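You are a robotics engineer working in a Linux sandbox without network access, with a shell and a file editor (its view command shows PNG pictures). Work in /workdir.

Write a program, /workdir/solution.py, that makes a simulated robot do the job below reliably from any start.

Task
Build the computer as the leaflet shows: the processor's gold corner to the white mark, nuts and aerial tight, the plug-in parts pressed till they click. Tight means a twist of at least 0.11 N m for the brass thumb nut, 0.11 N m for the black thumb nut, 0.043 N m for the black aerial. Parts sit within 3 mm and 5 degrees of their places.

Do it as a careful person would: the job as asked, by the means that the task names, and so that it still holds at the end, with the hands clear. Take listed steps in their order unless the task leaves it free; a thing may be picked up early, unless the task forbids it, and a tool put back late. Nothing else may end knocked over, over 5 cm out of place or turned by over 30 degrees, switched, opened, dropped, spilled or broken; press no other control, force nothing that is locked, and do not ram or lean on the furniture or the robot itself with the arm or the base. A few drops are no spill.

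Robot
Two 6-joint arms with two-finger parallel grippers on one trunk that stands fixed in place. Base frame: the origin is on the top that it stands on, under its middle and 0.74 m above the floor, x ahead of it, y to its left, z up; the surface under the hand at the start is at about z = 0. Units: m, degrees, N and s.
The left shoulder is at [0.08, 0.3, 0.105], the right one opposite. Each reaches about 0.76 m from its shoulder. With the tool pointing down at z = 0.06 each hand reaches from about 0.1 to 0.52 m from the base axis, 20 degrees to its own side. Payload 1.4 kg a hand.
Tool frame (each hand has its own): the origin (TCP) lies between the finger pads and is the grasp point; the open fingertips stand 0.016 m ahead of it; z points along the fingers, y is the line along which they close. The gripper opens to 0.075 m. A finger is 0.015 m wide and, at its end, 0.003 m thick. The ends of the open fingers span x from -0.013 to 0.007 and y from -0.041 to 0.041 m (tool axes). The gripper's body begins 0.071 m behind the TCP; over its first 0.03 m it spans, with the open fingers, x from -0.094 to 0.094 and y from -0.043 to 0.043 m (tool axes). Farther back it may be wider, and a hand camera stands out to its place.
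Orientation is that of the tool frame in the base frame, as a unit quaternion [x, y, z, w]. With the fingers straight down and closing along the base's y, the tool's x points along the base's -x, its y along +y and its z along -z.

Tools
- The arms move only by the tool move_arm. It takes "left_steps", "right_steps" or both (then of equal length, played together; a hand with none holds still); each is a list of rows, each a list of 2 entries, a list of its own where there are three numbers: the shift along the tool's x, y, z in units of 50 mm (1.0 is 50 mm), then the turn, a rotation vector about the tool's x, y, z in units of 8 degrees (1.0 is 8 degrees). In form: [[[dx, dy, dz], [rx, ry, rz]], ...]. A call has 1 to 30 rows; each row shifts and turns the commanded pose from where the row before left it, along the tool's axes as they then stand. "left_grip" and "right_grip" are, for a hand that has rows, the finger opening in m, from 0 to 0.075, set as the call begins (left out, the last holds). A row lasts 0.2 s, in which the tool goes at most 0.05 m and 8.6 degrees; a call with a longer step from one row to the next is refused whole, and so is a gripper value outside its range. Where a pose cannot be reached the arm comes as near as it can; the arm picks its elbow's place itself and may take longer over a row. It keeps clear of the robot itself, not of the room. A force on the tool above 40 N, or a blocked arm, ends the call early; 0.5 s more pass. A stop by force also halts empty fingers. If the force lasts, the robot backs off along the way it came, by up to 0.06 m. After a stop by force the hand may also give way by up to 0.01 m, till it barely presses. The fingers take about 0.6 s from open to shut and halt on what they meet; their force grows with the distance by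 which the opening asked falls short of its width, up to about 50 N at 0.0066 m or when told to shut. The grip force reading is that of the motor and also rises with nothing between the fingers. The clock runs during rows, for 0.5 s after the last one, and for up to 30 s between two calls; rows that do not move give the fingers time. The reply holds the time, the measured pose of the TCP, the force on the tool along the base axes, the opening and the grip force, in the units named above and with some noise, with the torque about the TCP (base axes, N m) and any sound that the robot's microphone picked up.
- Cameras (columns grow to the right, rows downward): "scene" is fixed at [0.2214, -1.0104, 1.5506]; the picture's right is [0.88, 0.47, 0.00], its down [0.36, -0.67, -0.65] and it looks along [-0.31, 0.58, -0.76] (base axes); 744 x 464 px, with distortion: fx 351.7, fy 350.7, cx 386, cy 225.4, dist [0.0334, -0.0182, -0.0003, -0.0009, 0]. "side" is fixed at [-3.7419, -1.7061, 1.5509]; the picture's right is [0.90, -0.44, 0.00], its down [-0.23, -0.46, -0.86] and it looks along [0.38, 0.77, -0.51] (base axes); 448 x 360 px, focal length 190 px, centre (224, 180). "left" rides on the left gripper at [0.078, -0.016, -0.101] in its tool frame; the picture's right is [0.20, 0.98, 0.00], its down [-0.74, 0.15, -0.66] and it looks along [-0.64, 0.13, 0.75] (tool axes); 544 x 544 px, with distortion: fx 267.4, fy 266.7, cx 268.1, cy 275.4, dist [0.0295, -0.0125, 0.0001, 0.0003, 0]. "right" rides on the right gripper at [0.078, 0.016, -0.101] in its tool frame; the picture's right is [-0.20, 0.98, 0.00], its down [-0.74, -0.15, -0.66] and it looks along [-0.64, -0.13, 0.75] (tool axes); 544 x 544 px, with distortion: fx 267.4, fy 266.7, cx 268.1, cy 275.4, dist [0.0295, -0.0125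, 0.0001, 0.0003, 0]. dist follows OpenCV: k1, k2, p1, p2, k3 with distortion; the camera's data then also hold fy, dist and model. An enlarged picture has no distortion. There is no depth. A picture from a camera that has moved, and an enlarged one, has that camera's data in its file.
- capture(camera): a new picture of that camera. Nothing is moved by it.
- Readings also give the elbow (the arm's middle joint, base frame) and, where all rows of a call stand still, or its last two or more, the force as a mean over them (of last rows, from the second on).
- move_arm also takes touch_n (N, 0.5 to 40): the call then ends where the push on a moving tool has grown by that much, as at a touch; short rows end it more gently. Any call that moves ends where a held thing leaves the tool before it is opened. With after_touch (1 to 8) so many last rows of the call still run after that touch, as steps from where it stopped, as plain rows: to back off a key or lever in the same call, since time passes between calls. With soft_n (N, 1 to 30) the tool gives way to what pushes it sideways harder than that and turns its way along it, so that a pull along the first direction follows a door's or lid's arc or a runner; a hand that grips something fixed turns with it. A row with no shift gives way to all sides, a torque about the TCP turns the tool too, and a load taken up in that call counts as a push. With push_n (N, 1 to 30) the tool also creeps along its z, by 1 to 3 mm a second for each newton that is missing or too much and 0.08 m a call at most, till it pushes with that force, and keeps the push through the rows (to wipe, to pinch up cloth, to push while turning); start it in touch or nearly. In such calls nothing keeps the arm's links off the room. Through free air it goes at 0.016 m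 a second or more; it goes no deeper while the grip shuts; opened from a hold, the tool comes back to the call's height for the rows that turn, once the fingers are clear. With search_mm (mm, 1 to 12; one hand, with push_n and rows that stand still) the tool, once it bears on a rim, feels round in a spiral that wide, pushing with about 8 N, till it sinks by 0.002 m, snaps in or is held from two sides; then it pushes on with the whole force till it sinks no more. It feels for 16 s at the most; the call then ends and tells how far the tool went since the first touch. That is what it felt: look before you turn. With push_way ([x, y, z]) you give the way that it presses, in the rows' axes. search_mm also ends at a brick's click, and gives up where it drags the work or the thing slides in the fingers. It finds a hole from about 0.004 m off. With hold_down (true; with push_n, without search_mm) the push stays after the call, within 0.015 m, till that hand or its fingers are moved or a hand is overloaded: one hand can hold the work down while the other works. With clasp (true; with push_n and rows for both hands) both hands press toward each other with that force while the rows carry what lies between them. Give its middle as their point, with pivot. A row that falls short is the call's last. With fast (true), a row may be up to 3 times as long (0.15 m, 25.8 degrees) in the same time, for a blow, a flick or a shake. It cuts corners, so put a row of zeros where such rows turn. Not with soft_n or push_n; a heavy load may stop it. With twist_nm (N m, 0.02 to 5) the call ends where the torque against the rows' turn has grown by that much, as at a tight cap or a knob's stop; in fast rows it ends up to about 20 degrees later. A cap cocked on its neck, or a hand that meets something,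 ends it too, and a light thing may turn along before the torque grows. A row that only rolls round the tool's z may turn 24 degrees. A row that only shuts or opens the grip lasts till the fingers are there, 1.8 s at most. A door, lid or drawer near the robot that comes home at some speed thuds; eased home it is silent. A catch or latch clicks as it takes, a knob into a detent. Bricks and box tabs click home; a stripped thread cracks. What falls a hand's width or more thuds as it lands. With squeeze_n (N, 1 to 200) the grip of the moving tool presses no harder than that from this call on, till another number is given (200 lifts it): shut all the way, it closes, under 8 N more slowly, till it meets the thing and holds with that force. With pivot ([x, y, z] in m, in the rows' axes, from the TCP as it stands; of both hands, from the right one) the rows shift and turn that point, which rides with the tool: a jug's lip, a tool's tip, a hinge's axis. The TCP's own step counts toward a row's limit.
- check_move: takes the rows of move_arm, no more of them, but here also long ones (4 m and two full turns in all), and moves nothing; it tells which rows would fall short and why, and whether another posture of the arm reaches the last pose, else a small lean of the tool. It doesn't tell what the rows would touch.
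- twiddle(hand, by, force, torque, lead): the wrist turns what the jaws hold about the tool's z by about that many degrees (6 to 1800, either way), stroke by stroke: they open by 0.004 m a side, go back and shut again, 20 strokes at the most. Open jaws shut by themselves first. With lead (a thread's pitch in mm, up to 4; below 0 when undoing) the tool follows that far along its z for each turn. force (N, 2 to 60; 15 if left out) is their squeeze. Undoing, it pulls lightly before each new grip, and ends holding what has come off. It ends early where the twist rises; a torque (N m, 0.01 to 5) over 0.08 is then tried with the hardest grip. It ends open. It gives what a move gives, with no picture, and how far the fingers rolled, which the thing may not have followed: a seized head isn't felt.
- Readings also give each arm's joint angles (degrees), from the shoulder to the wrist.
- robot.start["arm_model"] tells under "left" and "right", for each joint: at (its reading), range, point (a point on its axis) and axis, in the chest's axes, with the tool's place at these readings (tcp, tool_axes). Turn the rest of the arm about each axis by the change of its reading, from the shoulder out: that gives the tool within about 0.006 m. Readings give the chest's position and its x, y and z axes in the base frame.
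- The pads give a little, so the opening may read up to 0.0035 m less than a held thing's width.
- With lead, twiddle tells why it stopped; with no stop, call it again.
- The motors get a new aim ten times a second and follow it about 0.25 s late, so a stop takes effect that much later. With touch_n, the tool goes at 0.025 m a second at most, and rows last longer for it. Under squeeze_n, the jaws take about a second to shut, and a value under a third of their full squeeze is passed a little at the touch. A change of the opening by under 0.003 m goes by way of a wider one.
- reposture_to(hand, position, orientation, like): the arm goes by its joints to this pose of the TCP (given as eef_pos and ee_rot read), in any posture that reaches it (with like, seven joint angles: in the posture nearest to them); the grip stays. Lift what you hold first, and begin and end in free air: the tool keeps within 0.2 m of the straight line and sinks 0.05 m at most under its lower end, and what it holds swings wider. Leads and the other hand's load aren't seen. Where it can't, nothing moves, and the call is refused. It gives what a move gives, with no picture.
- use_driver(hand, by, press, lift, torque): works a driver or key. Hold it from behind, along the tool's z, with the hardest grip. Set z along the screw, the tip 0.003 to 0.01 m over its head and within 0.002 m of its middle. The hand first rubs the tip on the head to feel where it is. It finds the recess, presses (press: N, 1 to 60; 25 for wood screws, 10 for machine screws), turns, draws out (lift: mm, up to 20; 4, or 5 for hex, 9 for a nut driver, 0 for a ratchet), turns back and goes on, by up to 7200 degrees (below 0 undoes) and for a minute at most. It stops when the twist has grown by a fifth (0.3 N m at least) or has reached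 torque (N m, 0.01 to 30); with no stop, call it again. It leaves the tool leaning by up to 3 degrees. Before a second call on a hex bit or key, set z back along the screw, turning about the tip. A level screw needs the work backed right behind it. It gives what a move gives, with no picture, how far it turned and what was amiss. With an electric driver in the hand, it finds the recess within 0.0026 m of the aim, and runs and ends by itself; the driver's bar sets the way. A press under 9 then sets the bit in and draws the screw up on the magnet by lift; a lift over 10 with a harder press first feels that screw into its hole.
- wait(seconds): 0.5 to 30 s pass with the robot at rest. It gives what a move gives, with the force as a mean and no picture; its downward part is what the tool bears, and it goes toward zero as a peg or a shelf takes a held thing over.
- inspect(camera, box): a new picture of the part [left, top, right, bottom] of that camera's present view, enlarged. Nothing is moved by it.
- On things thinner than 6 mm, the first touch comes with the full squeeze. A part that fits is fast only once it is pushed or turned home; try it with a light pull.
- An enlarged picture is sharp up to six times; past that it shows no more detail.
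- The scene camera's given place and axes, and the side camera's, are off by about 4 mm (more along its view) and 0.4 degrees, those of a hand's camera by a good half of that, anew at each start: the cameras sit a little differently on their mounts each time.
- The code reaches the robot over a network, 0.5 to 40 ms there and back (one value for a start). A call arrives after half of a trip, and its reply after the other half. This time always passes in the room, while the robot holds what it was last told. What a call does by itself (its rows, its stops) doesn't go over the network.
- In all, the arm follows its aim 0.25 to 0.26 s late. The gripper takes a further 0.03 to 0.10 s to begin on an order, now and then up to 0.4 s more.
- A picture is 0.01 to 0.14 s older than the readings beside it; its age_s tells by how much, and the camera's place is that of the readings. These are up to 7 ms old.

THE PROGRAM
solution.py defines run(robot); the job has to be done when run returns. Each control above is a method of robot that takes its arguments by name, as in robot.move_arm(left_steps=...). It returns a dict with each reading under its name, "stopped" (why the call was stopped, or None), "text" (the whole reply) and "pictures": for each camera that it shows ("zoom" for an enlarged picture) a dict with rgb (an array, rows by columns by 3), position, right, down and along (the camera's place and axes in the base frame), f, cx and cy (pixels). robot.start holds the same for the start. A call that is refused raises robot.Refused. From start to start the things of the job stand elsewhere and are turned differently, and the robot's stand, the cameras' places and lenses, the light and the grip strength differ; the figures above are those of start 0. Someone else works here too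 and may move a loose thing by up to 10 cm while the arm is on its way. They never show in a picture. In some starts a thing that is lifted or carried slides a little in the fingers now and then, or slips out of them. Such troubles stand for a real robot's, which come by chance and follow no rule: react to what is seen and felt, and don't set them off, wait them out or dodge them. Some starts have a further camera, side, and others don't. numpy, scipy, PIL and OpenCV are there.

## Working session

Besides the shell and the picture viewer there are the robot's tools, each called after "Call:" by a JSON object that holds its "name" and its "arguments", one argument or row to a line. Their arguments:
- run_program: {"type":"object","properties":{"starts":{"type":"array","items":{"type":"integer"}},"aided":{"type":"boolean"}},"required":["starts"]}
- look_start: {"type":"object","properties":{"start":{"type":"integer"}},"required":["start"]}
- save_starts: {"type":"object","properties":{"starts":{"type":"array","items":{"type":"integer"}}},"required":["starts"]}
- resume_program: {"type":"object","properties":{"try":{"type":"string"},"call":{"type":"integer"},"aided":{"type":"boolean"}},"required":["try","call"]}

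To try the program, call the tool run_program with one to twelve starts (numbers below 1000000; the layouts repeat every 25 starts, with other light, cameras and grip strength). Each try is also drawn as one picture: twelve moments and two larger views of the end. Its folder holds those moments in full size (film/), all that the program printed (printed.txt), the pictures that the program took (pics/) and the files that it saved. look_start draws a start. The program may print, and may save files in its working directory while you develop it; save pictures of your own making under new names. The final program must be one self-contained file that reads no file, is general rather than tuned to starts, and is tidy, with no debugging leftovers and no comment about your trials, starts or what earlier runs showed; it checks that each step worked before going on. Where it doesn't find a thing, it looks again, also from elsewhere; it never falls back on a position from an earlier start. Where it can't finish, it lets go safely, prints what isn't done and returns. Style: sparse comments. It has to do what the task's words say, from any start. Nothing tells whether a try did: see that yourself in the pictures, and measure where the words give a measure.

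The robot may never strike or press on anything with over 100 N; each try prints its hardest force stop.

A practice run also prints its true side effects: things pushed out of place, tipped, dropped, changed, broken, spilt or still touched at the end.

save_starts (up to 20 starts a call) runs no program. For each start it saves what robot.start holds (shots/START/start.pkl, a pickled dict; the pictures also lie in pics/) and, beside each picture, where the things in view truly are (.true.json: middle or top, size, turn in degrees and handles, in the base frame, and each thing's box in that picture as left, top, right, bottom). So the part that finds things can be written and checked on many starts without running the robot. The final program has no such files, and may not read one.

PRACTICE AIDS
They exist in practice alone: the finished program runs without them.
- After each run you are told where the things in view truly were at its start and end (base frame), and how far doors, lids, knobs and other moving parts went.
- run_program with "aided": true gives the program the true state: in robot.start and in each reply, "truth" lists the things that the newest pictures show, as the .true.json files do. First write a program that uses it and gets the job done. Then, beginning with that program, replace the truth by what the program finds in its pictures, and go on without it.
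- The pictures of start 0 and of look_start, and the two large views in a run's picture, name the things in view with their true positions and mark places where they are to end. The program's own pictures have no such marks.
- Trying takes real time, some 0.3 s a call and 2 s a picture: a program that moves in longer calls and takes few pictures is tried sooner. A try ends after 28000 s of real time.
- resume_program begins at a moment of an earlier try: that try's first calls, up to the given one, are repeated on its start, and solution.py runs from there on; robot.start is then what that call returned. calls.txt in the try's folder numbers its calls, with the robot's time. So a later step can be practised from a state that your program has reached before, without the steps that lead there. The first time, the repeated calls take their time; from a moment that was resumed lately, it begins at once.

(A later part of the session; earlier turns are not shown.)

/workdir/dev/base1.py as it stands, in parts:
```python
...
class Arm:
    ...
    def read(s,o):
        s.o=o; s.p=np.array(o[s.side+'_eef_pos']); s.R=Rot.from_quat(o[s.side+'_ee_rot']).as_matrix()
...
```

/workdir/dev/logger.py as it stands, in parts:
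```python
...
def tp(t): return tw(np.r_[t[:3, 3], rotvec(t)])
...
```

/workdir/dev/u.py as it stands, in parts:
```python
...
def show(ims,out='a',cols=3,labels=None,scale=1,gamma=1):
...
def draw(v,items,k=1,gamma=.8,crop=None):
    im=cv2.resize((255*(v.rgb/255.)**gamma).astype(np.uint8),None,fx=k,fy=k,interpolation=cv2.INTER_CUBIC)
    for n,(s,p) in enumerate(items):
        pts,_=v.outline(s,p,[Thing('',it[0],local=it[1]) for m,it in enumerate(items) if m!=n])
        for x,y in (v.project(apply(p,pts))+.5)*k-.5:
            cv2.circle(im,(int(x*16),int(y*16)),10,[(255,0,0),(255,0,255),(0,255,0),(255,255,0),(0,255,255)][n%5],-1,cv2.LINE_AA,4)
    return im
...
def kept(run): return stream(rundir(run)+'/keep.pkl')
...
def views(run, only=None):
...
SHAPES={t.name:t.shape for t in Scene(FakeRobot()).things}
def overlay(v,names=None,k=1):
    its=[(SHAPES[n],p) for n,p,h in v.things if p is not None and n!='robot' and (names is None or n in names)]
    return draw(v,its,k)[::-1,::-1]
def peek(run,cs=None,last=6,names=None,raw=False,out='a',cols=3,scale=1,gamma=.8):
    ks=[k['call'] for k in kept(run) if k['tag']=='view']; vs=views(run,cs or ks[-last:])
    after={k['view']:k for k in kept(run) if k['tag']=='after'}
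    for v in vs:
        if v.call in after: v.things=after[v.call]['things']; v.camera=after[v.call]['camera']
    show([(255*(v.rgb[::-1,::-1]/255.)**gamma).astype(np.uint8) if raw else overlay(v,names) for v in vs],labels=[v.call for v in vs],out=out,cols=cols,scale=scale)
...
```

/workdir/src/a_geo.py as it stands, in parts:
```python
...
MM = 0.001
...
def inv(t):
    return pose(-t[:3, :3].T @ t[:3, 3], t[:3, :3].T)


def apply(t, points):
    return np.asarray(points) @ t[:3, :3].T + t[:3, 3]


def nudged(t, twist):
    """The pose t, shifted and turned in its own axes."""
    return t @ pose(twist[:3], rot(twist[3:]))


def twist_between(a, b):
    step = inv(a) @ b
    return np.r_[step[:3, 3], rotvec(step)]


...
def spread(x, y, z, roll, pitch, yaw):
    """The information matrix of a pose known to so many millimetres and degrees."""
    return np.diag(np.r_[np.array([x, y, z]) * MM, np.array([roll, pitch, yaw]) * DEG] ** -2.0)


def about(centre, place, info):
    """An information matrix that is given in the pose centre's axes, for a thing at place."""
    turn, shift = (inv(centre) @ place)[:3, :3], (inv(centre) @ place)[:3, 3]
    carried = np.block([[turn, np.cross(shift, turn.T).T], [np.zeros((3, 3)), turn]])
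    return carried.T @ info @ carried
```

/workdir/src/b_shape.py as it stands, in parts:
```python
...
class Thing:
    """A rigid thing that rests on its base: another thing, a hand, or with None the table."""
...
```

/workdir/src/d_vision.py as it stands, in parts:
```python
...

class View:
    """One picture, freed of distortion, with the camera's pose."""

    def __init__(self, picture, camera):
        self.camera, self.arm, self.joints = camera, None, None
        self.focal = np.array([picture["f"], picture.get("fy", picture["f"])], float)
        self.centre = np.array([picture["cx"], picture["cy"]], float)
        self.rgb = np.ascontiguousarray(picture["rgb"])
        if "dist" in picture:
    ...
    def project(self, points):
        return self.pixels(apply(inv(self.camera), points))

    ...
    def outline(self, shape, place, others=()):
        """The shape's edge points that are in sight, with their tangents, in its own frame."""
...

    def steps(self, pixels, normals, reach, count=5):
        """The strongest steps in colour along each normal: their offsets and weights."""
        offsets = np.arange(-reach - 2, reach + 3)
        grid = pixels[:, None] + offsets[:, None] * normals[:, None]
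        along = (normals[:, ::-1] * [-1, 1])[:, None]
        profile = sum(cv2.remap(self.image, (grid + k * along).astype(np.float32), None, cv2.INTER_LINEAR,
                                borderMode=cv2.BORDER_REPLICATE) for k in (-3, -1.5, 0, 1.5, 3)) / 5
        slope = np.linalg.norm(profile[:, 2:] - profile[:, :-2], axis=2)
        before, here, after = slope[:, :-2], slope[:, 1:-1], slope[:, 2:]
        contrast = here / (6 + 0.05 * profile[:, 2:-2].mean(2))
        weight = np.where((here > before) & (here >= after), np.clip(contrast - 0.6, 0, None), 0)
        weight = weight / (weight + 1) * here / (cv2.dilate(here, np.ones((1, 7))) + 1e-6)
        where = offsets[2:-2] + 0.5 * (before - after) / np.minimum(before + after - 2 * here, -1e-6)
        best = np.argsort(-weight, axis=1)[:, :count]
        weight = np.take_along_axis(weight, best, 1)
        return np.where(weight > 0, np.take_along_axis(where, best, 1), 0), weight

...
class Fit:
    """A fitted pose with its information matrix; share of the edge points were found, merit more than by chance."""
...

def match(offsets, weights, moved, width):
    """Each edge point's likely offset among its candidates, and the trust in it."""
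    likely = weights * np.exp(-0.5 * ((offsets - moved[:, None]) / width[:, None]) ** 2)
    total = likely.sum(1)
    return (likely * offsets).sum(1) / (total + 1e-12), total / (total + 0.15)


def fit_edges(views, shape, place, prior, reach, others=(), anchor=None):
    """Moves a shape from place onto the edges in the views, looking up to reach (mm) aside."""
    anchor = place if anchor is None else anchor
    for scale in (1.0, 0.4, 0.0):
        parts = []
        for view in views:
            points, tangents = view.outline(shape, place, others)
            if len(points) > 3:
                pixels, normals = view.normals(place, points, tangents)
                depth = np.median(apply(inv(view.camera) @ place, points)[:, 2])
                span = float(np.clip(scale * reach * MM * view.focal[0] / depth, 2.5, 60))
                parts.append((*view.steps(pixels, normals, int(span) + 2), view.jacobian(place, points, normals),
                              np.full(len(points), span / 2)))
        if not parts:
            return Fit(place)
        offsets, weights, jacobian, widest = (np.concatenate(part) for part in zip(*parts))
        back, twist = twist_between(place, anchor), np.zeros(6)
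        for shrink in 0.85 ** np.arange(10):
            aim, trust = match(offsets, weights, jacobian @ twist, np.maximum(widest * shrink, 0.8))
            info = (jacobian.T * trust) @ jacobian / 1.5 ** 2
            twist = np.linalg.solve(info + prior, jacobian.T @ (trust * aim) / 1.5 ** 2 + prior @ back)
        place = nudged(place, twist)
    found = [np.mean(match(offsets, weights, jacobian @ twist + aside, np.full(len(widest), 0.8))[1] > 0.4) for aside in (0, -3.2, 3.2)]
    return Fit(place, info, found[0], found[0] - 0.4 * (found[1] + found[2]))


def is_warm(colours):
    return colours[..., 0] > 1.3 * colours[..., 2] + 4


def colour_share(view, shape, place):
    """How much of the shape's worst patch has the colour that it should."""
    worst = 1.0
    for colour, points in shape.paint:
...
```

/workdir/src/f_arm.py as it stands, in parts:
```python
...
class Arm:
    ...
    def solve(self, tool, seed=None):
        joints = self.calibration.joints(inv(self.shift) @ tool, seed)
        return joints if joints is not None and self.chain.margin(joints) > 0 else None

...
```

```bash
cd /workdir && dev/lg 016_start7 power | grep -v held; W=300 dev/lg 016_start5 x_nut | grep -v "0.209"
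```

```text
[48] ===== power supply 79.2
[48] choose power supply 6.57 (0 0 34 0 -8 0) [22.2, 15.6] (24.23 -13.52 135.5 58.68 80.36 -67.58) (27.66 30.6 82.42 62.7 91.12 31.99)
[50] spot power supply 0.94 0.75 (0.04 0.53 1.43 0.16 0.5 0.08)
[58] shut 54.8 (0.11 -0.22 0.31 -0.22 0.01 0.14)
[63] base 0.92 0.79 (-1.17 -1.46 1.32 0.58 -0.06 0.36)
[67] base 0.92 0.81 (-0.13 0.25 -0.25 0.14 -0.11 0.02)
[77]   press 1.5 (0.09 -0.74 5.71) (-0.71 0.49 0.2) (0.1 -0.1 -2.9)
[81]   press 3 (0.52 -0.83 1.86) (-0.38 0.25 0.22) (1.4 0.8 -0.5)
[82]   press 6 (0.6 -0.85 1.19) (-0.7 0.14 -0.04) (0.6 0.7 2.8)
[83]   press 1 (0.32 -0.35 1.64) (-0.58 0.25 -0.02) (-0.8 -1.9 -3.4)
[84] base 0.9 0.77 (0.21 0.22 0.25 -0.06 -0.04 -0.18)
[84] seated (0.26 -0.38 1.16 -0.94 0.24 0.17)
[88] check power supply 0.74 0.77 (0.47 -0.69 0.79 -1.07 0.31 -0.16)
[88] TRUE {'name': 'power supply', 'centre': [0.392, -0.098, 0.032], 'yaw': -90.0, 'tilt': 0, 'foot_top_z': [0.009, 0.054]}
[88] ===== disks None
[88] choose disk 6.33 (0 0 70 0 -20 0) [17.1, 30.0] (-5.66 21.41 89.02 54.47 79.88 -17.61) (38.01 4.24 108.72 53.52 98.78 40.87)
[91] stand 0.9 0.78 (0.39 -0.55 0.88 0.06 0.03 0.05)
[91] spot disk 0.87 0.85 (-0.51 0.07 0.52 -0.28 -0.07 -0.04)
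[99] shut 69.3 (0.09 0.07 -0.65 0.17 0.24 0.12)
[104] base 0.85 0.68 (-0.51 -0.68 0.89 -0.15 0.34 0.26)
[108] base 0.85 0.67 (-0.26 -0.14 0.16 0.05 0.01 0.05)
[118]   press 1.5 (-0.76 -0.16 20.36) (-0.63 0.6 -0.12) (0.5 0.7 -0.2)
[119]   press 3 (-0.65 -0.11 18.06) (-0.89 0.61 0.06) (0.5 -0.1 0.6)
[125]   press 3 (0.03 -0.96 5.26) (-0.87 0.73 -0.05) (-2.4 0 -0.7)
[126] >> move_arm 197.2 None heard: snap
[126]   press 6 (-0.15 -1.24 1.52) (-0.89 0.95 0.07) (-0.2 0.4 1.4)
[127]   press 10 (-0.83 -1.1 0.86) (-0.8 0.72 0.2) (-0.2 0.4 8.8)
[128]   press 15 (-1.04 -1.54 0.46) (-0.91 0.73 0.18) (-1.8 -1.3 11.7)
[129]   press 20 (-1.05 -2.31 -0.03) (-1.03 0.73 0.16) (-0.9 -1.7 16.8)
[130]   press 25 (-2.25 -2.74 -2.07) (-1.28 0.97 0.35) (-1.2 -1.2 21)
[131]   press 30 (-4.14 -5.38 -5.22) (-1.57 1.32 0.08) (-2.5 -0.9 26.1)
[132]   press 1 (-1.97 -0.43 1.16) (-0.31 0.59 0.05) (-2.5 -1.7 1.8)
[133] base 0.84 0.68 (0.13 0.14 0.02 -0.07 -0.12 -0.02)
[133] seated (-0.76 0.09 0.72 -0.01 -0.11 0.3)
[137] check disk 0.67 0.96 (-1.03 -0.05 0.91 0.05 0.41 0.09)
[137] TRUE {'name': 'disk drive', 'centre': [0.492, -0.311, 0.058], 'yaw': -73.0, 'tilt': 0, 'foot_top_z': [0.008, 0.108]}
[137] TRUE {'name': 'disk drive', 'centre': [0.308, -0.098, 0.059], 'yaw': -90.0, 'tilt': 0, 'foot_top_z': [0.009, 0.109]}
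[137] choose disk 6.16 (0 0 70 0 -20 0) [30.0, 13.0] (-3.03 29.89 75.43 58.61 81.55 -15.45) (43.62 -1.35 114.42 54.65 101.36 46.05)
[140] stand 0.98 0.92 (-0.12 0.01 0.42 -0.15 -0.4 0.11)
[140] spot disk 0.86 0.85 (-0.55 0.05 0.22 -0.14 0.38 -0.05)
[148] shut 69.3 (0.79 -0.11 0.56 0.07 0.35 -0.1)
[153] base 0.91 0.78 (-1.11 -0.39 0.54 0.03 0.25 0.41)
[157] base 0.84 0.69 (0.57 0.47 0.01 -0.19 -0.14 -0.17)
[167]   press 1.5 (0.25 -0.17 20.28) (-0.29 0.49 -0.01) (2.9 1.3 0.3)
[170]   press 3 (0.31 -0.04 13.68) (-0.29 0.49 -0.01) (1.2 1.4 1)
[171]   press 6 (0.29 -0.78 10.03) (-0.66 0.84 0.16) (-0.4 0.8 0.4)
[172]   press 10 (0.25 -0.94 2.13) (-1.06 0.86 0.44) (0.1 -0.2 2.3)
[173] >> move_arm 257.1 None heard: snap
[173]   press 15 (-0.83 -1.7 0.57) (-0.71 0.62 0.38) (-1 1.1 13.6)
[174]   press 20 (-1.23 -2.05 0.11) (-0.6 0.39 0.4) (-3.6 0.3 17.4)
[175]   press 25 (-1.6 -3.03 -1.81) (-1.04 0.52 0.32) (-1.5 0.3 20.4)
[176]   press 30 (-3.29 -5.38 -4.69) (-1.5 0.99 0.37) (-0.8 2.5 27.4)
[177]   press 1 (-1.36 -0.09 1.08) (-0.11 0.48 0.25) (-1.9 -0.6 4)
[178] base 0.9 0.7 (0.37 0.1 -0.09 0 0.12 -0.09)
[178] seated (-0.54 0.25 0.93 0.09 -0.37 0.49)
[182] check disk 0.72 0.92 (-0.79 0.1 0.56 0.02 0.27 0.1)
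[182] TRUE {'name': 'disk drive', 'centre': [0.27, -0.098, 0.059], 'yaw': -90.0, 'tilt': 0, 'foot_top_z': [0.009, 0.109]}
[182] TRUE {'name': 'disk drive', 'centre': [0.308, -0.098, 0.059], 'yaw': -90.0, 'tilt': 0, 'foot_top_z': [0.009, 0.109]}
[104] ===== x_nutB None
[105] choose brass nut 6.12 (0 0 14.5 -3.49 -9.59 -39.9) [27.7, 6.8] (-36.51 -20.37 143.46 45.22 98.09 30.78) (40.6 43.11 62.33 68.91 80.86 -85.41)
[107] spot brass nut 0.89 0.71 (-0.65 2.35 1.04 0.26 0.1 0)
[115] shut 18.6 (0.45 0.12 0.5 0.13 0.08 -0.06)
[121] held 0.99 0.95 (-0.78 0.02 -0.5 0.03 -0.99 -0.01)
[121] base 0.93 0.73 (0.71 -0.82 2.52 -0.09 -0.24 0.07)
[125] held 1.0 0.95 (0.12 0.03 -0.15 0.01 -0.15 0)
[125] base 0.94 0.74 (-1.47 0.91 -0.14 0.03 0.03 -0.29)
[126] TRUE {'name': 'brass thumb nut', 'centre': [0.425, -0.021, 0.048], 'yaw': 117.0, 'tilt': 1, 'foot_top_z': [0.041, 0.056]}
[140]   press 1.5 (0.51 0.83 3.31) (0.76 -0.13 0.09) (1 1.4 2.3)
[141]   press 3 (0.34 1.06 3.47) (0.86 -0.21 0.17) (8.3 7.7 5.4)
[142]   press 3 (0.31 0.91 3.21) (0.76 -0.14 0.25) (2.8 2.3 4.4)
[143] TRUE {'name': 'brass thumb nut', 'centre': [0.427, -0.022, 0.031], 'yaw': 117.0, 'tilt': 0, 'foot_top_z': [0.024, 0.039]}
[145] stroke 0 True (0.84 -0.64 2.92 0.02 -1.06 -129.34) (-2.5 -0.5 -1.5) (-10 -70 30)
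[149] TRUE {'name': 'brass thumb nut', 'centre': [0.427, -0.022, 0.031], 'yaw': -8.0, 'tilt': 0, 'foot_top_z': [0.024, 0.039]}
[151] stroke 1 True (4.64 -0.33 2.03 0.7 -0.65 -129.04) (2.4 3 2.2) (-90 80 70)
[156] stroke 2 True (2.84 -0.44 1.59 0.09 -0.29 -129.15) (-1.2 -0.5 1.1) (-10 -140 40)
[160] TRUE {'name': 'brass thumb nut', 'centre': [0.427, -0.022, 0.031], 'yaw': 89.0, 'tilt': 0, 'foot_top_z': [0.023, 0.038]}
[162] stroke 3 True (3.23 -0.38 0.63 0.4 -0.24 -128.91) (-2.8 -2.2 1.1) (60 -30 10)
[167] stroke 4 True (2.82 -0.62 0.21 0.24 -0.26 -129.04) (-0.9 -1 0.9) (-60 -50 0)
[171] TRUE {'name': 'brass thumb nut', 'centre': [0.427, -0.022, 0.03], 'yaw': -168.0, 'tilt': 0, 'foot_top_z': [0.023, 0.038]}
[173] stroke 5 True (3.36 -0.45 -2.04 0.67 -0.41 -129.5) (-2 -1.7 -0.4) (50 -60 40)
[178] stroke 6 True (3.53 -0.36 -3.34 0.5 -0.1 -129.18) (-2.8 -2.5 -0.5) (-10 -10 10)
[182] TRUE {'name': 'brass thumb nut', 'centre': [0.427, -0.022, 0.03], 'yaw': -57.0, 'tilt': 0, 'foot_top_z': [0.022, 0.037]}
[184] stroke 7 True (3.33 -0.31 -4.87 0.75 0.18 -129.44) (-3.1 -1.3 0.1) (40 -120 40)
[189] stroke 8 True (2.96 -0.63 -5.61 0.26 -0.57 -129.25) (-2.9 -1.9 -0.2) (20 -90 40)
[193] TRUE {'name': 'brass thumb nut', 'centre': [0.427, -0.022, 0.029], 'yaw': 36.0, 'tilt': 0, 'foot_top_z': [0.022, 0.037]}
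[195] stroke 9 True (2.66 -0.86 -6.87 0.22 -0.12 -129.05) (0.8 0.4 1.1) (-70 120 20)
[200] >> move_arm 393.5 stopped in row 21 (right hand): the torque grew by the amount asked; the commanded pose is now the measured one stopped in row 21 (right hand): the torque grew by the amount asked; the commanded pose is now the measured one
[200] stroke 10 False (1.42 -1.12 -6.34 -0.43 -0.49 -114.08) (3.2 2.7 1.5) (-110 130 -60)
[204] before (0.24 2 -6.92 0.07 -0.9 -49.77) (-2.3 -1 0) (50 150 -30)
[205] tighten 0.15 True (1.17 1.79 -6.49 -0.18 -0.47 -75.61) (1.6 2.5 1.7) (-170 120 50)
[209] before (1.4 6.1 -7.15 1.18 0.07 -49.76) (-3.4 -3.8 -0.1) (100 50 10)
[210] tighten 0.25 True (3.9 5.24 -6.91 1.71 0.57 -75.98) (-1 -0.5 0.8) (200 90 90)
[214] before (1.59 0.34 -6.82 0.05 0.48 -49.6) (-1.4 -0.7 0) (120 -80 -40)
[215] tighten 0.4 True (1.71 0.93 -6.62 0.09 0.43 -75.9) (-1.9 -0.5 0.6) (-50 -70 100)
[219] before (1.95 0.58 -6.63 0.33 0.25 -49.89) (1.1 0.3 1) (30 150 -10)
[220] tighten 0.7 True (1.34 0.81 -6.52 0.12 0.19 -75.66) (2.1 2.4 0.6) (-110 150 100)
[224] TRUE {'name': 'brass thumb nut', 'centre': [0.427, -0.022, 0.028], 'yaw': 58.0, 'tilt': 0, 'foot_top_z': [0.021, 0.036]}
```

```bash
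cd /workdir && ls -la --time-style=full-iso runs/016_start*/log.txt runs/016_start*/solution.py | cut -c30-; ./py <<'E'
peek('016_start2',cs=[106,123,142,146,166,189],names=['memory stick','main board'])
E
```

```text
9 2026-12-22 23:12:24.146127151 +0000 runs/016_start0/log.txt
5 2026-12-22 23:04:37.834148092 +0000 runs/016_start0/solution.py
1 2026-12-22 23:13:25.314124404 +0000 runs/016_start2/log.txt
5 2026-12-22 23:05:04.643236109 +0000 runs/016_start2/solution.py
3 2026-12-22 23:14:06.770122542 +0000 runs/016_start3/log.txt
5 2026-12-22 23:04:40.260550330 +0000 runs/016_start3/solution.py
3 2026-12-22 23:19:38.086107663 +0000 runs/016_start5/log.txt
5 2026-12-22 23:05:02.361143084 +0000 runs/016_start5/solution.py
9 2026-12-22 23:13:13.350124941 +0000 runs/016_start6/log.txt
5 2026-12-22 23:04:40.130121516 +0000 runs/016_start6/solution.py
7 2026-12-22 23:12:37.730126540 +0000 runs/016_start7/log.txt
5 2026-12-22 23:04:38.292763616 +0000 runs/016_start7/solution.py
```

View /workdir/tmp/a.png

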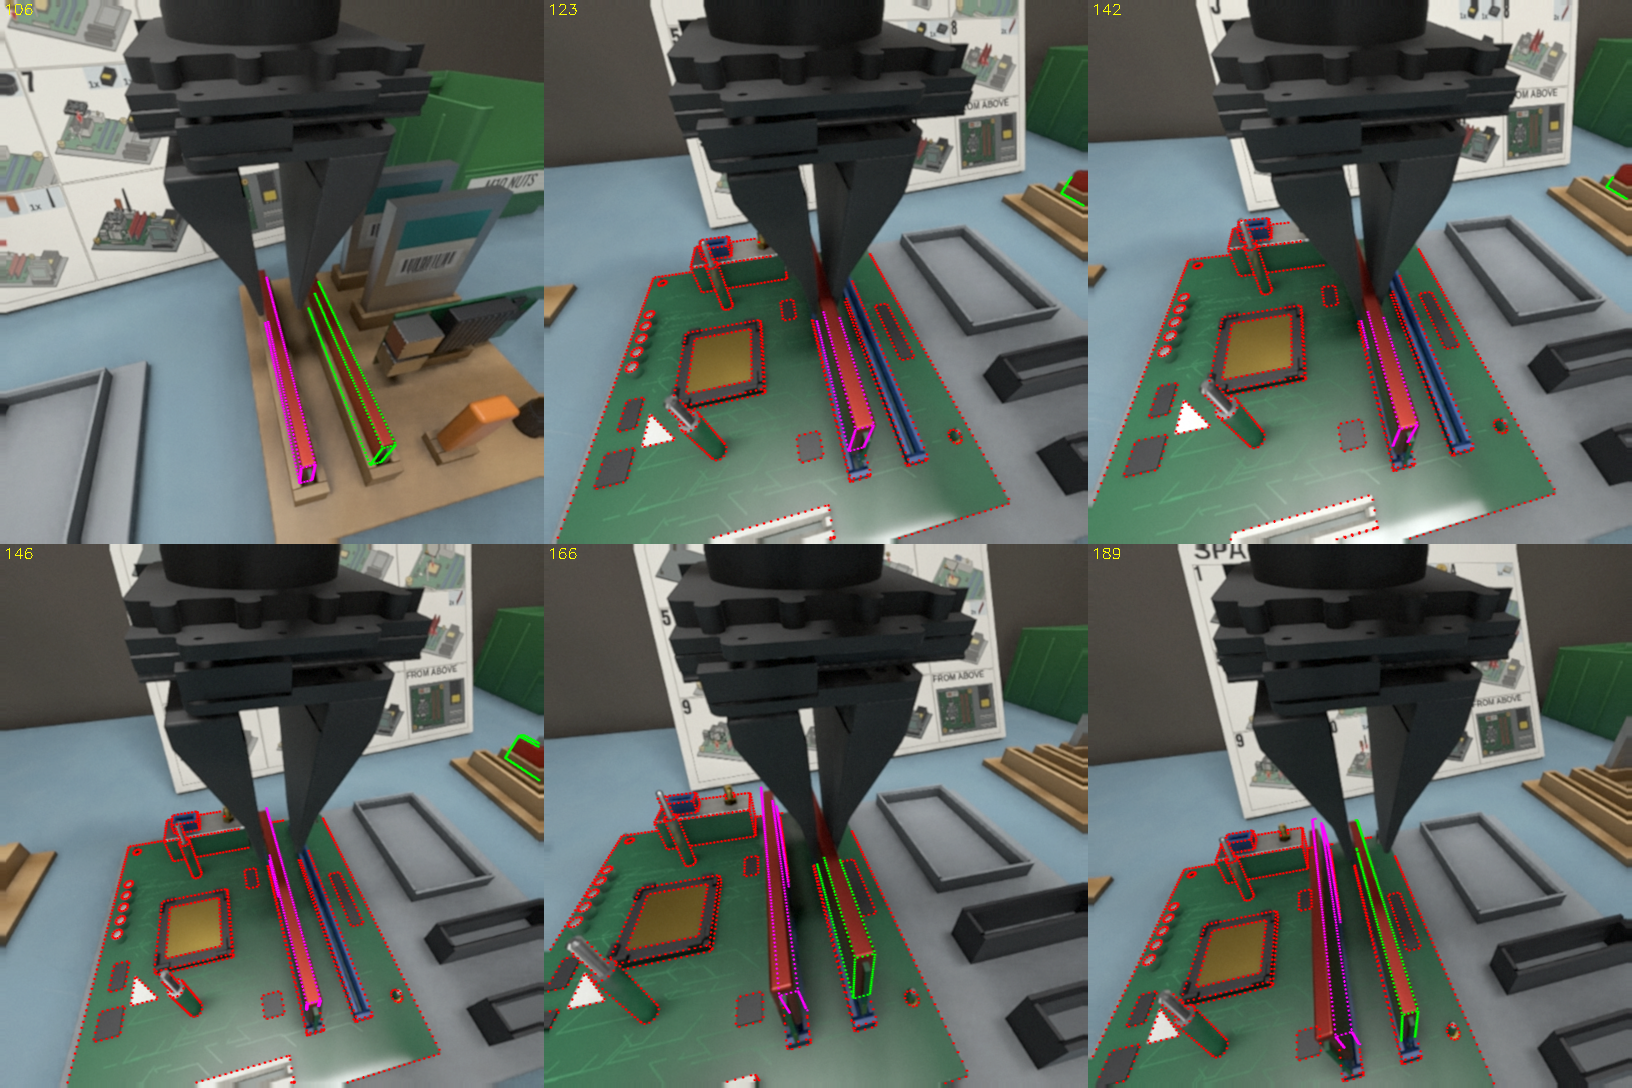

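```bash
cd /workdir && cat >> dev/u.py <<'E'
def aviews(run,cs):
    vs=views(run,cs); after={k['view']:k for k in kept(run) if k['tag']=='after'}
    for v in vs:
        v.before=v.things; v.camera0=v.camera
        if v.call in after: v.things=after[v.call]['things']; v.camera=after[v.call]['camera']
    return vs
def placeof(v,name,k=None):
    c=[(h,p) for n,p,h in v.things if n==name and p is not None]
    return max(c,key=lambda c:c[0])[1] if k is None else c[k][1]
def crop(v,point,half=45,size=400,items=(),gamma=.7):
    import copy
    c=v.project(point); k=size/(2*half); w=copy.copy(v)
    M=np.array([[k,0,-k*(c[0]-half)],[0,k,-k*(c[1]-half)]])
    w.rgb=cv2.warpAffine(v.rgb,M,(size,size),flags=cv2.INTER_CUBIC); w.clear=cv2.warpAffine(v.clear,M,(size,size),flags=0)
    w.focal=v.focal*k; w.centre=v.centre*k+M[:,2]
    return draw(w,list(items),1,gamma)[::-1,::-1]
E
./py <<'E'
ims=[]
for v,k in zip(aviews('016_start2',[106,123,142,149,166,185]),(0,0,0,1,1,1)):
    P=placeof(v,'memory stick',k)
    ims.append(crop(v,apply(P,np.array([-64,0,15])*MM),50,400))
    ims.append(crop(v,apply(P,np.array([-64,0,15])*MM),50,400,[(SHAPES['memory stick'],P)]))
show(ims,cols=4)
E
```

```text
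(no output)
```

View /workdir/tmp/a.png

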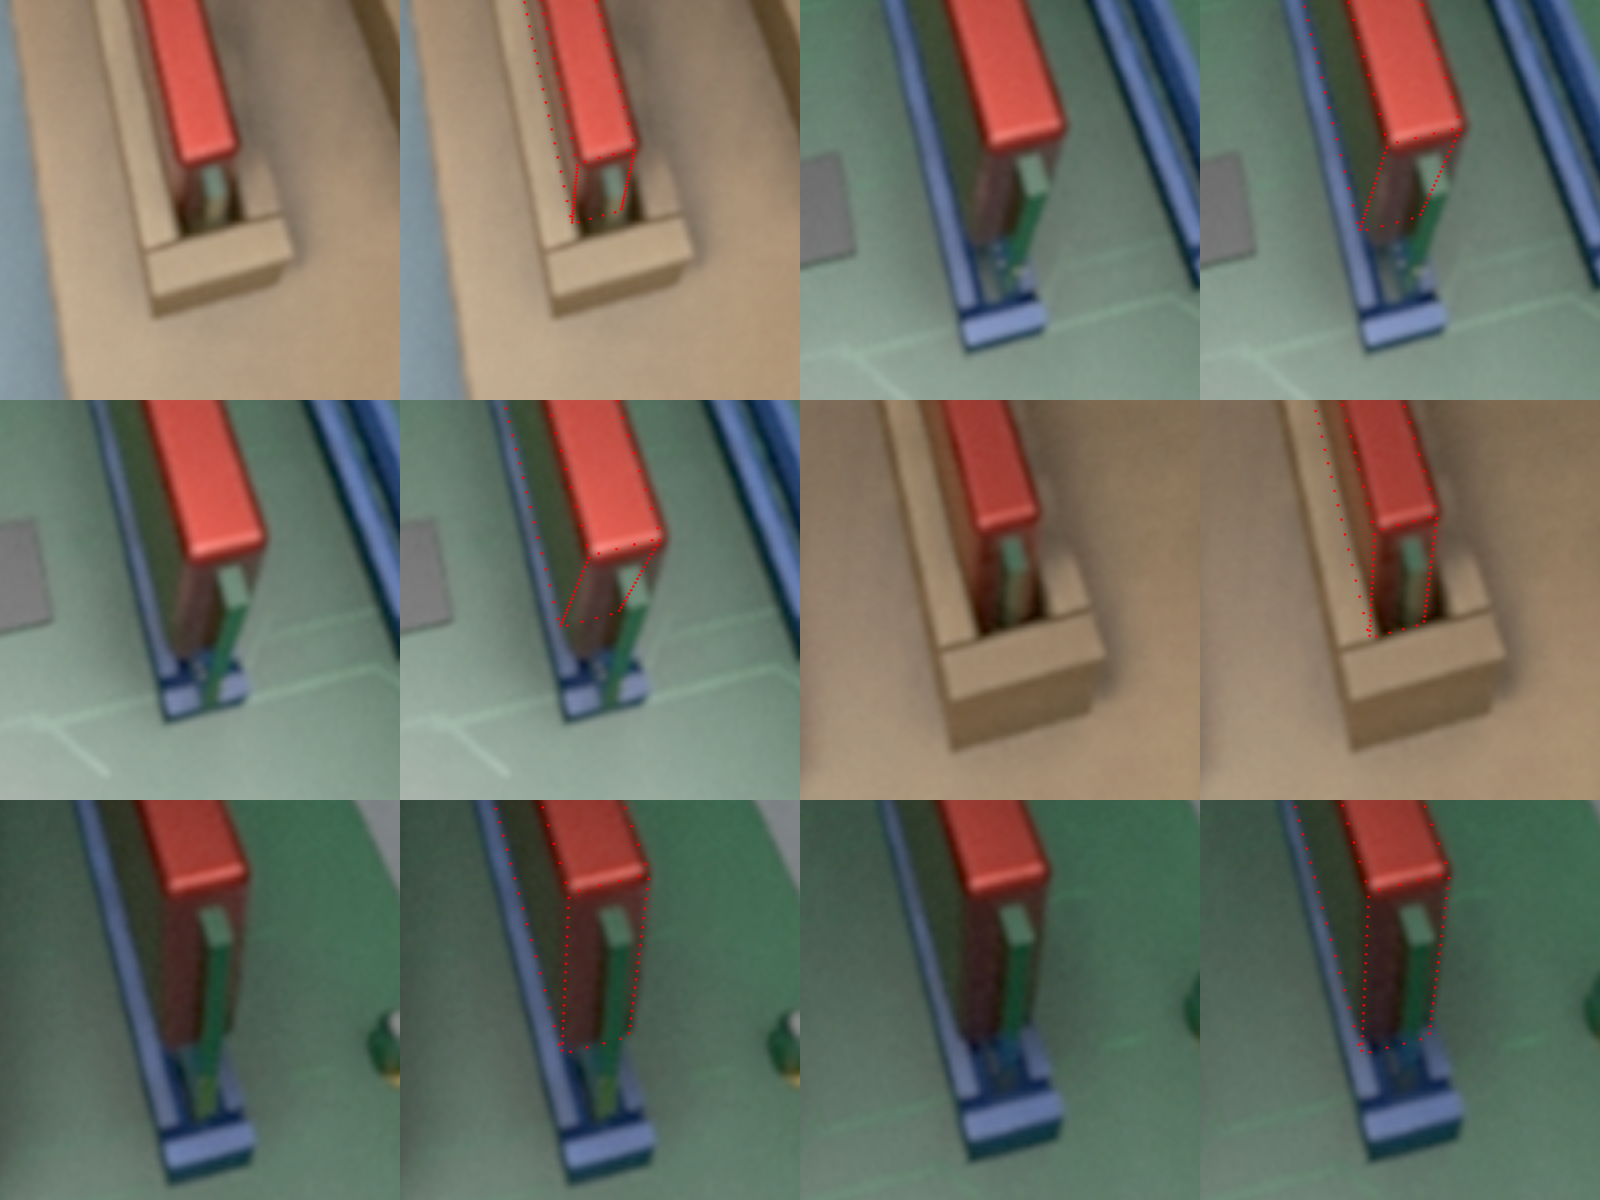

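```bash
cd /workdir && ./py <<'E'
ims=[]
v=aviews('016_start6',[63])[0]
ims.append(overlay(v,['frame','main board'])); v.camera=v.camera0; v.things=v.before; ims.append(overlay(v,['frame','main board'])); ims.append(overlay(v,[]))
for v in aviews('016_start0',[130,146]):
    ims.append(overlay(v,['heat sink','fan']))
    if v.call==130: ims.append(overlay(v,[])); print([tp(p) for n,p,h in v.before if n=='heat sink'])
show(ims,cols=3)
E
```

```text
[array([ 162.72,  125.48,   -2.76,   -0.18,   -0.08, -112.59])]
```

View /workdir/tmp/a.png

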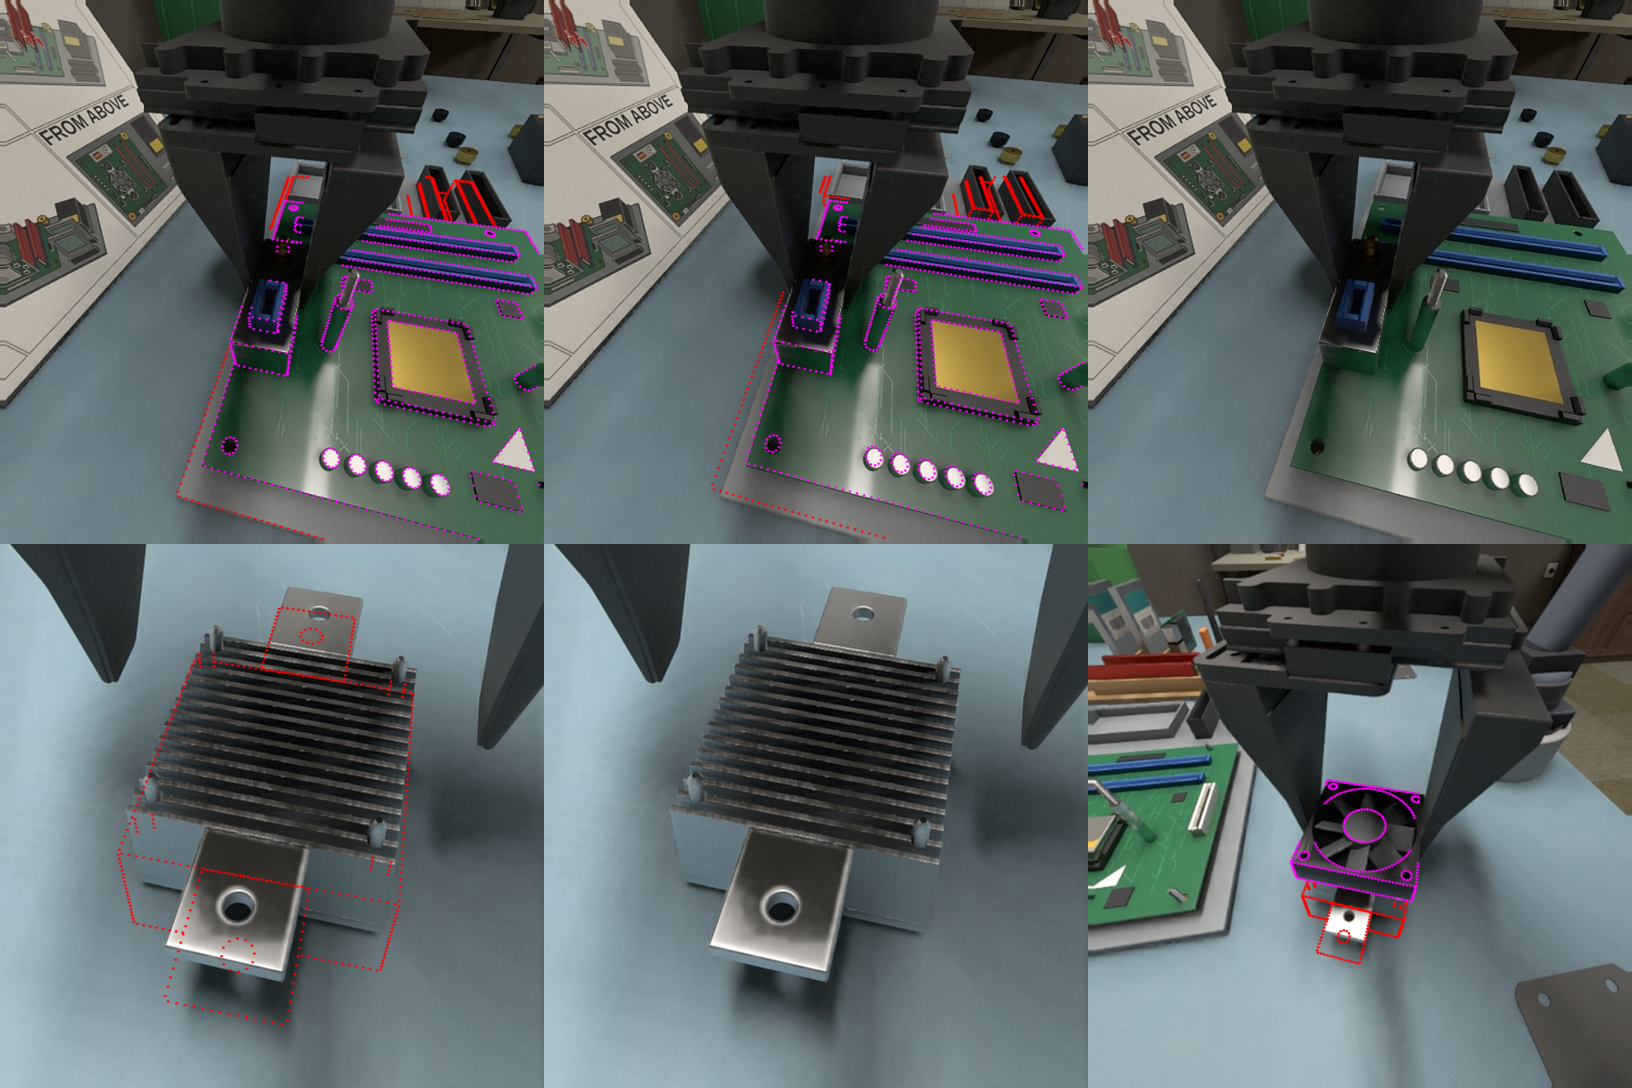

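```bash
cd /workdir && cp src/d_vision.py tmp/d_vision_old.py && python - <<'E'
p='src/d_vision.py'; s=open(p).read()
a=s.index('def match('); b=s.index('def is_warm')
s=s[:a]+'''def match(offsets, weights, moved, width):
    """Each edge point's likely offset among its candidates, and the trust in it."""
    likely = weights * np.exp(-0.5 * ((offsets - moved[..., None]) / width[:, None]).astype(np.float32).clip(-8, 8) ** 2)
    total = likely.sum(-1)
    return (likely * offsets).sum(-1) / (total + 1e-12), total / (total + 0.15)


def anneal(edges, prior, back, twists, shrinks):
    """Draws each of the twists toward the edges under ever narrower gates; returns them, the best first."""
    offsets, weights, jacobian, span = edges
    for shrink in shrinks:
        aim, trust = match(offsets, weights, twists @ jacobian.T, np.maximum(span * shrink, 0.8))
        weighted = jacobian.T * trust[:, None] / NOISE ** 2
        twists = np.linalg.solve(weighted @ jacobian + prior, weighted @ aim[..., None] + (prior @ back)[:, None])[..., 0]
    cost = ((twists - back) @ prior * (twists - back)).sum(1)
    return twists[np.argsort(cost / 250 - trust.mean(1))]


def fit_edges(views, shape, place, prior, reach, others=(), anchor=None):
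    """Moves a shape from place onto the edges in the views, looking up to reach (mm) aside."""
    anchor = place if anchor is None else anchor
    for scale in (1.0, 0.3, 0.0):
        parts = []
        for view in views:
            points, tangents = view.outline(shape, place, others)
            if len(points) > 3:
                pixels, normals = view.normals(place, points, tangents)
                depth = np.median(apply(inv(view.camera) @ place, points)[:, 2])
                span = float(np.clip(scale * reach * MM * view.focal[0] / depth, 2.5, 60))
                parts.append((*view.steps(pixels, normals, int(span) + 2), view.jacobian(place, points, normals),
                              np.full(len(points), span)))
        if not parts:
            return Fit(place)
        edges = offsets, weights, jacobian, span = [np.concatenate(part) for part in zip(*parts)]
        back, twists = twist_between(place, anchor), np.zeros((1, 6))
        if scale:
            scaled = jacobian / span[:, None]
            twists = SCATTER[:int(200 * scale)] @ np.linalg.inv(np.linalg.cholesky(prior + 9 * scaled.T @ scaled / len(span)))
            some = [part[::1 + len(span) // 150] for part in edges]
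            twists = anneal(some, prior, back, twists, (0.2, 0.15, 0.1))[:16]
        twist = anneal(edges, prior, back, twists, (0.1, 0.07, 0.05, 0.04, 0.03))[0]
        place = nudged(place, twist)
    trust = match(offsets, weights, jacobian @ twist + np.array([[0], [-3.2], [3.2]]), np.full(len(span), 0.8))[1]
    found = np.mean(trust > 0.4, axis=1)
    return Fit(place, (jacobian.T * trust[0]) @ jacobian / NOISE ** 2, found[0], found[0] - 0.4 * (found[1] + found[2]))


'''+s[b:]
s=s.replace('''class View:''','''NOISE = 1.5
SCATTER = np.vstack([np.zeros(6), np.random.default_rng(0).normal(size=(199, 6))])


class View:''')
s=s.replace("reach, count=5)","reach, count=6)")
open(p,'w').write(s)
E
cat > dev/t_fit.py <<'E'
from u import *
import time,sys
old={}; exec('import cv2,numpy as np',old); old.update({k:v for k,v in globals().items() if k!='old'}); exec(open('/workdir/tmp/d_vision_old.py').read(),old)
cases=[('016_start6',63,'frame'),('016_start0',63,'frame'),('016_start2',63,'frame'),('016_start3',63,'frame'),('016_start5',63,'frame'),('014_start0',59,'frame'),('016_start0',130,'heat sink'),('016_start0',146,'heat sink'),('016_start0',106,'main board'),('016_start3',180,'main board'),('016_start5',121,'main board'),('016_start7',104,'frame'),('016_start0',93,'processor'),('016_start0',133,'fan')]
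rng=np.random.default_rng(1)
for run,c,name in cases:
    v=aviews(run,[c])[0]; v.camera=v.camera0
    P=[p for n,p,h in v.before if n==name][0]; hand=v.camera@inv(v.mount)
    others=[Thing(n,SHAPES[n],local=p) for n,p,h in v.before if p is not None and n!=name and np.linalg.norm((p-P)[:3,3])<.25]
    spot=name not in('frame','main board')
    out=[]
    for F in (old['fit_edges'],fit_edges):
        R=[];t=time.time()
        for k in range(12):
            Q=nudged(P,np.r_[rng.normal(size=3)*[1.5,1.5,1]*MM,0,0,0]) if k else P
            f=F([v],SHAPES[name],Q,spread(8,8,2,.3,.3,4) if spot else about(hand,P,spread(3,3,2,.4,.4,1)),12 if spot else 8,others)
            R.append((f.merit,apply(inv(f.place),hand[:3,3])/MM))
        m=np.array([r[0] for r in R]); X=np.array([r[1] for r in R])
        out.append(f'merit {m.min():.2f} {np.median(m):.2f} {m.max():.2f} sd {X.std(0).round(2)} {1000*(time.time()-t)/12:.0f}ms')
    print(run,c,name,' | '.join(out))
E
cd dev; python t_fit.py
```

```text
016_start6 63 frame merit 0.34 0.72 0.73 sd [1.47 2.34 4.57] 18ms | merit 0.63 0.73 0.74 sd [0.05 0.3  0.15] 36ms
016_start0 63 frame merit 0.75 0.75 0.76 sd [0.09 0.06 0.22] 19ms | merit 0.74 0.75 0.76 sd [0.1  0.07 0.24] 38ms
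016_start2 63 frame merit 0.62 0.67 0.69 sd [0.12 2.22 0.89] 17ms | merit 0.67 0.68 0.68 sd [0.05 0.07 0.14] 35msTraceback (most recent call last):
  File "/workdir/dev/t_fit.py", line 7, in <module>
    v=aviews(run,[c])[0]; v.camera=v.camera0
      ~~~~~~~~~~~~~~~^^^
IndexError: list index out of range
```

```bash
cd /workdir/dev; grep -m1 base ../runs/016_start{3,5}/log.txt; sed -i "s/v=aviews(run,\[c\])\[0\]/v=aviews(run,[c-1,c,c+1])[0]/" t_fit.py; python t_fit.py | tail -11; dev=1; grep -A60 "== main" ../runs/016_start3/log.txt | cut -c1-120 | head -75
```

```text
../runs/016_start3/log.txt:[62] base 0.97 0.8 (0.01 -0.25 2.56 0.17 -0.06 -1.03)
../runs/016_start5/log.txt:[63] base 0.93 0.74 (-0.04 2.34 2.51 0.29 -0.08 -0.98)
016_start3 63 frame merit 0.79 0.80 0.80 sd [0.07 0.07 0.18] 22ms | merit 0.79 0.80 0.80 sd [0.06 0.05 0.14] 38ms
016_start5 63 frame merit 0.39 0.74 0.75 sd [1.38 0.08 4.54] 17ms | merit 0.73 0.74 0.75 sd [0.02 0.03 0.07] 42ms
014_start0 59 frame merit 0.66 0.67 0.68 sd [0.07 0.05 0.16] 23ms | merit 0.66 0.68 0.70 sd [1.13 0.24 0.81] 43ms
016_start0 130 heat sink merit 0.48 0.54 0.55 sd [0.35 0.04 0.21] 21ms | merit 0.54 0.55 0.56 sd [0.   0.   0.01] 35ms
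016_start0 146 heat sink merit 0.26 0.70 0.71 sd [2.69 1.07 3.3 ] 10ms | merit 0.70 0.72 0.74 sd [0.11 0.04 0.44] 22ms
016_start0 106 main board merit 0.48 0.74 0.74 sd [2.2  0.05 0.14] 30ms | merit 0.73 0.74 0.74 sd [0. 0. 0.] 53ms
016_start3 180 main board merit 0.76 0.76 0.76 sd [0.02 0.01 0.01] 18ms | merit 0.76 0.76 0.76 sd [0.02 0.01 0.01] 37ms
016_start5 121 main board merit 0.73 0.73 0.73 sd [0.02 0.05 0.06] 22ms | merit 0.73 0.73 0.73 sd [0.02 0.03 0.04] 45ms
016_start7 104 frame merit 0.68 0.68 0.68 sd [0.02 0.02 0.02] 15ms | merit 0.67 0.68 0.68 sd [0.02 0.02 0.03] 32ms
016_start0 93 processor merit 0.64 0.65 0.66 sd [0.01 0.01 0.01] 12ms | merit 0.66 0.66 0.66 sd [0. 0. 0.] 24ms
016_start0 133 fan merit 0.85 0.85 0.86 sd [0. 0. 0.] 19ms | merit 0.85 0.86 0.86 sd [0. 0. 0.] 35ms
[48] ===== main board 81.2
[48] choose main board 5.63 (72 8 14 0 0 -90) [30.0, 17.9] (8.12 43.01 63.6 74.72 90.88 -74.11) (37.71 45.48 60.01 75.42
[50] spot main board 0.96 0.76 (0.91 -0.64 0.28 0.28 -0.27 -0.22)
[52]   settle 48.75 (0.6 0.34 -2.46) (-0.05 0.2 0.33) (1.7 -0.6 1.6)
[53]   settle 45.75 (-0.03 0.15 -1.2) (0.01 0.44 0.17) (3.4 0.1 0.8)
[54]   settle 22.38 (-2.34 -0.17 -3.71) (0.06 1.02 0.1) (-6.1 1.5 -2.5)
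[55]   settle 1 (0.79 -0.08 2.26) (-0.06 0.36 0.01) (1.7 0.4 0.7)
[56]   settle 0 (0.39 0.14 0.05) (-0.07 0.52 0.01) (1 0 0.6)
[57] shut 23.7 (-0.07 0.26 -0.04 0.52 -0.03 -0.01)
[58]   settle 3.0 (-0.55 0.77 2.34) (0.17 0.61 -0.15) (1.1 -0.3 -4.3)
[59]   settle 10.0 (-0.61 0.69 -0.91) (0.02 0.44 -0.15) (0.8 1.2 -3.4)
[60]   settle 20.0 (-0.57 0.54 0.37) (0.1 0.37 -0.15) (-0.5 0 -3.3)
[62] held 0.96 0.75 (-0.04 0.21 0.82 0.48 -0.07 0.03)
[62] base 0.97 0.8 (0.01 -0.25 2.56 0.17 -0.06 -1.03)
[62] held 0.96 0.75 (-0.01 0.01 0.05 0.03 0.01 0)
[62] base 0.96 0.79 (0.18 0.3 0.58 0.1 -0.15 0.05)
[63]   settle 23.5 (-2.37 0.93 -0.63) (-0.05 0.74 0.19) (-4.8 2.6 -2)
[64]   settle 21.5 (0.11 -0.01 -0.82) (-0.04 0.58 0.02) (-2.9 2.7 -3.6)
[65]   settle 20.0 (0.44 -0.31 0.68) (-0.04 0.58 0.19) (0.6 0 -1.7)
[66] held 0.96 0.76 (0.05 0 -0.09 -0.04 -0.01 0)
[66] base 0.96 0.78 (-0.53 -0.15 0.22 0.09 -0.13 0.04)
[66] held 0.96 0.77 (0 0 0 0 0 0)
[66] base 0.96 0.78 (0.08 0.07 0.18 0.01 -0.07 0.02)
[67]   settle 18.5 (0.3 -1 0.39) (-0.23 0.72 0.13) (0.5 0 -2.3)
[68]   settle 17.7 (0.54 -1.12 1) (-0.3 0.63 0.13) (1.2 -1 -2.2)
[69]   settle 16.9 (-0.12 -1.07 -3.62) (-0.21 0.39 -0.19) (8.4 -5.2 0.5)
[70]   settle 16.1 (-0.73 0.21 -2.12) (-0.23 0.72 -0.11) (3.2 -2.1 -1.1)
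[71]   settle 15.3 (-0.41 0.75 -1.43) (-0.14 0.64 -0.11) (2 -1.2 -1.8)
[72]   settle 14.5 (-0.71 0.44 -0.63) (-0.14 0.64 -0.11) (0.4 -0.9 -2.6)
[73]   settle 13.5 (-0.41 0.65 0.37) (-0.14 0.64 -0.11) (0.8 -0.4 -2.5)
[74]   settle 12.0 (-0.14 0.39 1.66) (-0.05 0.4 -0.19) (-0.2 -0.7 -1.4)
[75]   settle 10.5 (1.12 -0.13 3.48) (-0.13 0.31 -0.11) (-2.9 2.6 -3.1)
[76]   press 1.5 (2.24 -1.11 13.68) (-0.13 0.32 -0.11) (2.8 -2.5 -0.7)
[77]   press 3 (3 -1.09 13.09) (-0.12 0.15 -0.11) (2.3 -0.9 0.4)
[77] MISSED (0, 0)
[79]   settle 23.5 (1.51 -0.32 0.96) (0.03 0.32 0.13) (1.5 -0.9 -1.2)
[80]   settle 21.5 (-0.47 0.9 -2.72) (0.34 0.82 0.14) (2.9 -2.6 -1.6)
[81]   settle 20.0 (-0.64 0.46 -1) (0.26 0.74 0.14) (0 0.6 -3.8)
[82] held 0.96 0.76 (0 0 -0.04 -0.06 0.02 0.05)
[82] base 0.95 0.78 (0.7 0.68 0.25 -0.01 0.03 -0.05)
[82] held 0.96 0.76 (0 0 0 0 0 0)
[82] base 0.96 0.79 (0.02 0.04 0.1 0.01 -0.02 0.01)
[83]   settle 18.5 (-0.05 -0.12 0.38) (0.27 0.48 0.06) (2.2 -1.4 -2.8)
[84]   settle 17.7 (-0.05 -0.12 1.18) (0.27 0.48 0.06) (0.9 -0.7 -1.7)
[85]   settle 16.9 (0.7 -0.23 0.59) (0.19 0.4 0.06) (2.7 -0.7 -2.4)
[86]   settle 16.1 (-0.27 -0.07 -0.74) (0.35 0.57 0.07) (4.8 -4.7 -1.1)
[87]   settle 15.3 (-0.27 0.13 -0.14) (0.35 0.57 0.07) (3.4 -2.8 -2)
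[88]   settle 14.5 (0.2 -0.32 0.39) (0.19 0.4 0.06) (2.3 -1.1 -1.2)
[89]   settle 13.5 (0.1 -0.01 -0.21) (0.19 0.4 0.06) (2.1 -2.9 -2.7)
[90]   settle 12.0 (0.11 -0.2 0.49) (0.19 0.4 0.06) (3.1 -2.4 -1.5)
[91]   settle 10.5 (0.13 -0.3 1.99) (0.19 0.4 0.22) (2.4 -0.8 -0.9)
[92]   press 1.5 (0.51 -0.19 12.54) (-0.04 0.14 0.06) (3.7 -3.2 0.6)
[93]   press 3 (0.73 -0.48 12.44) (-0.04 0.14 0.22) (-0.5 0.6 0.2)
[93] MISSED (0, 0)
[95]   settle 23.5 (-0.32 0.2 3.16) (-0.12 0.06 0.06) (-1.7 1.5 -3.2)
[96]   settle 21.5 (-0.3 -0.07 0.66) (-0.12 0.06 0.06) (0.9 -0.1 -1.3)
[97]   settle 20.0 (-0.31 0.17 -0.06) (-0.04 0.14 0.14) (2 -0.6 -1.9)
[98]   settle 18.5 (-0.1 0.18 -0.26) (-0.04 0.14 0.14) (1.2 -0.9 -1.9)
[99]   settle 17.7 (0.54 -0.44 0.86) (-0.12 0.06 0.14) (-0.7 0.1 -1.5)
[100]   settle 16.9 (0.37 0.4 -1.06) (-0.04 0.14 -0.1) (3.2 -2.2 -1.9)
[101]   settle 16.1 (0.17 0.5 -0.36) (-0.04 0.14 -0.1) (1.5 -1.6 -1.9)
```

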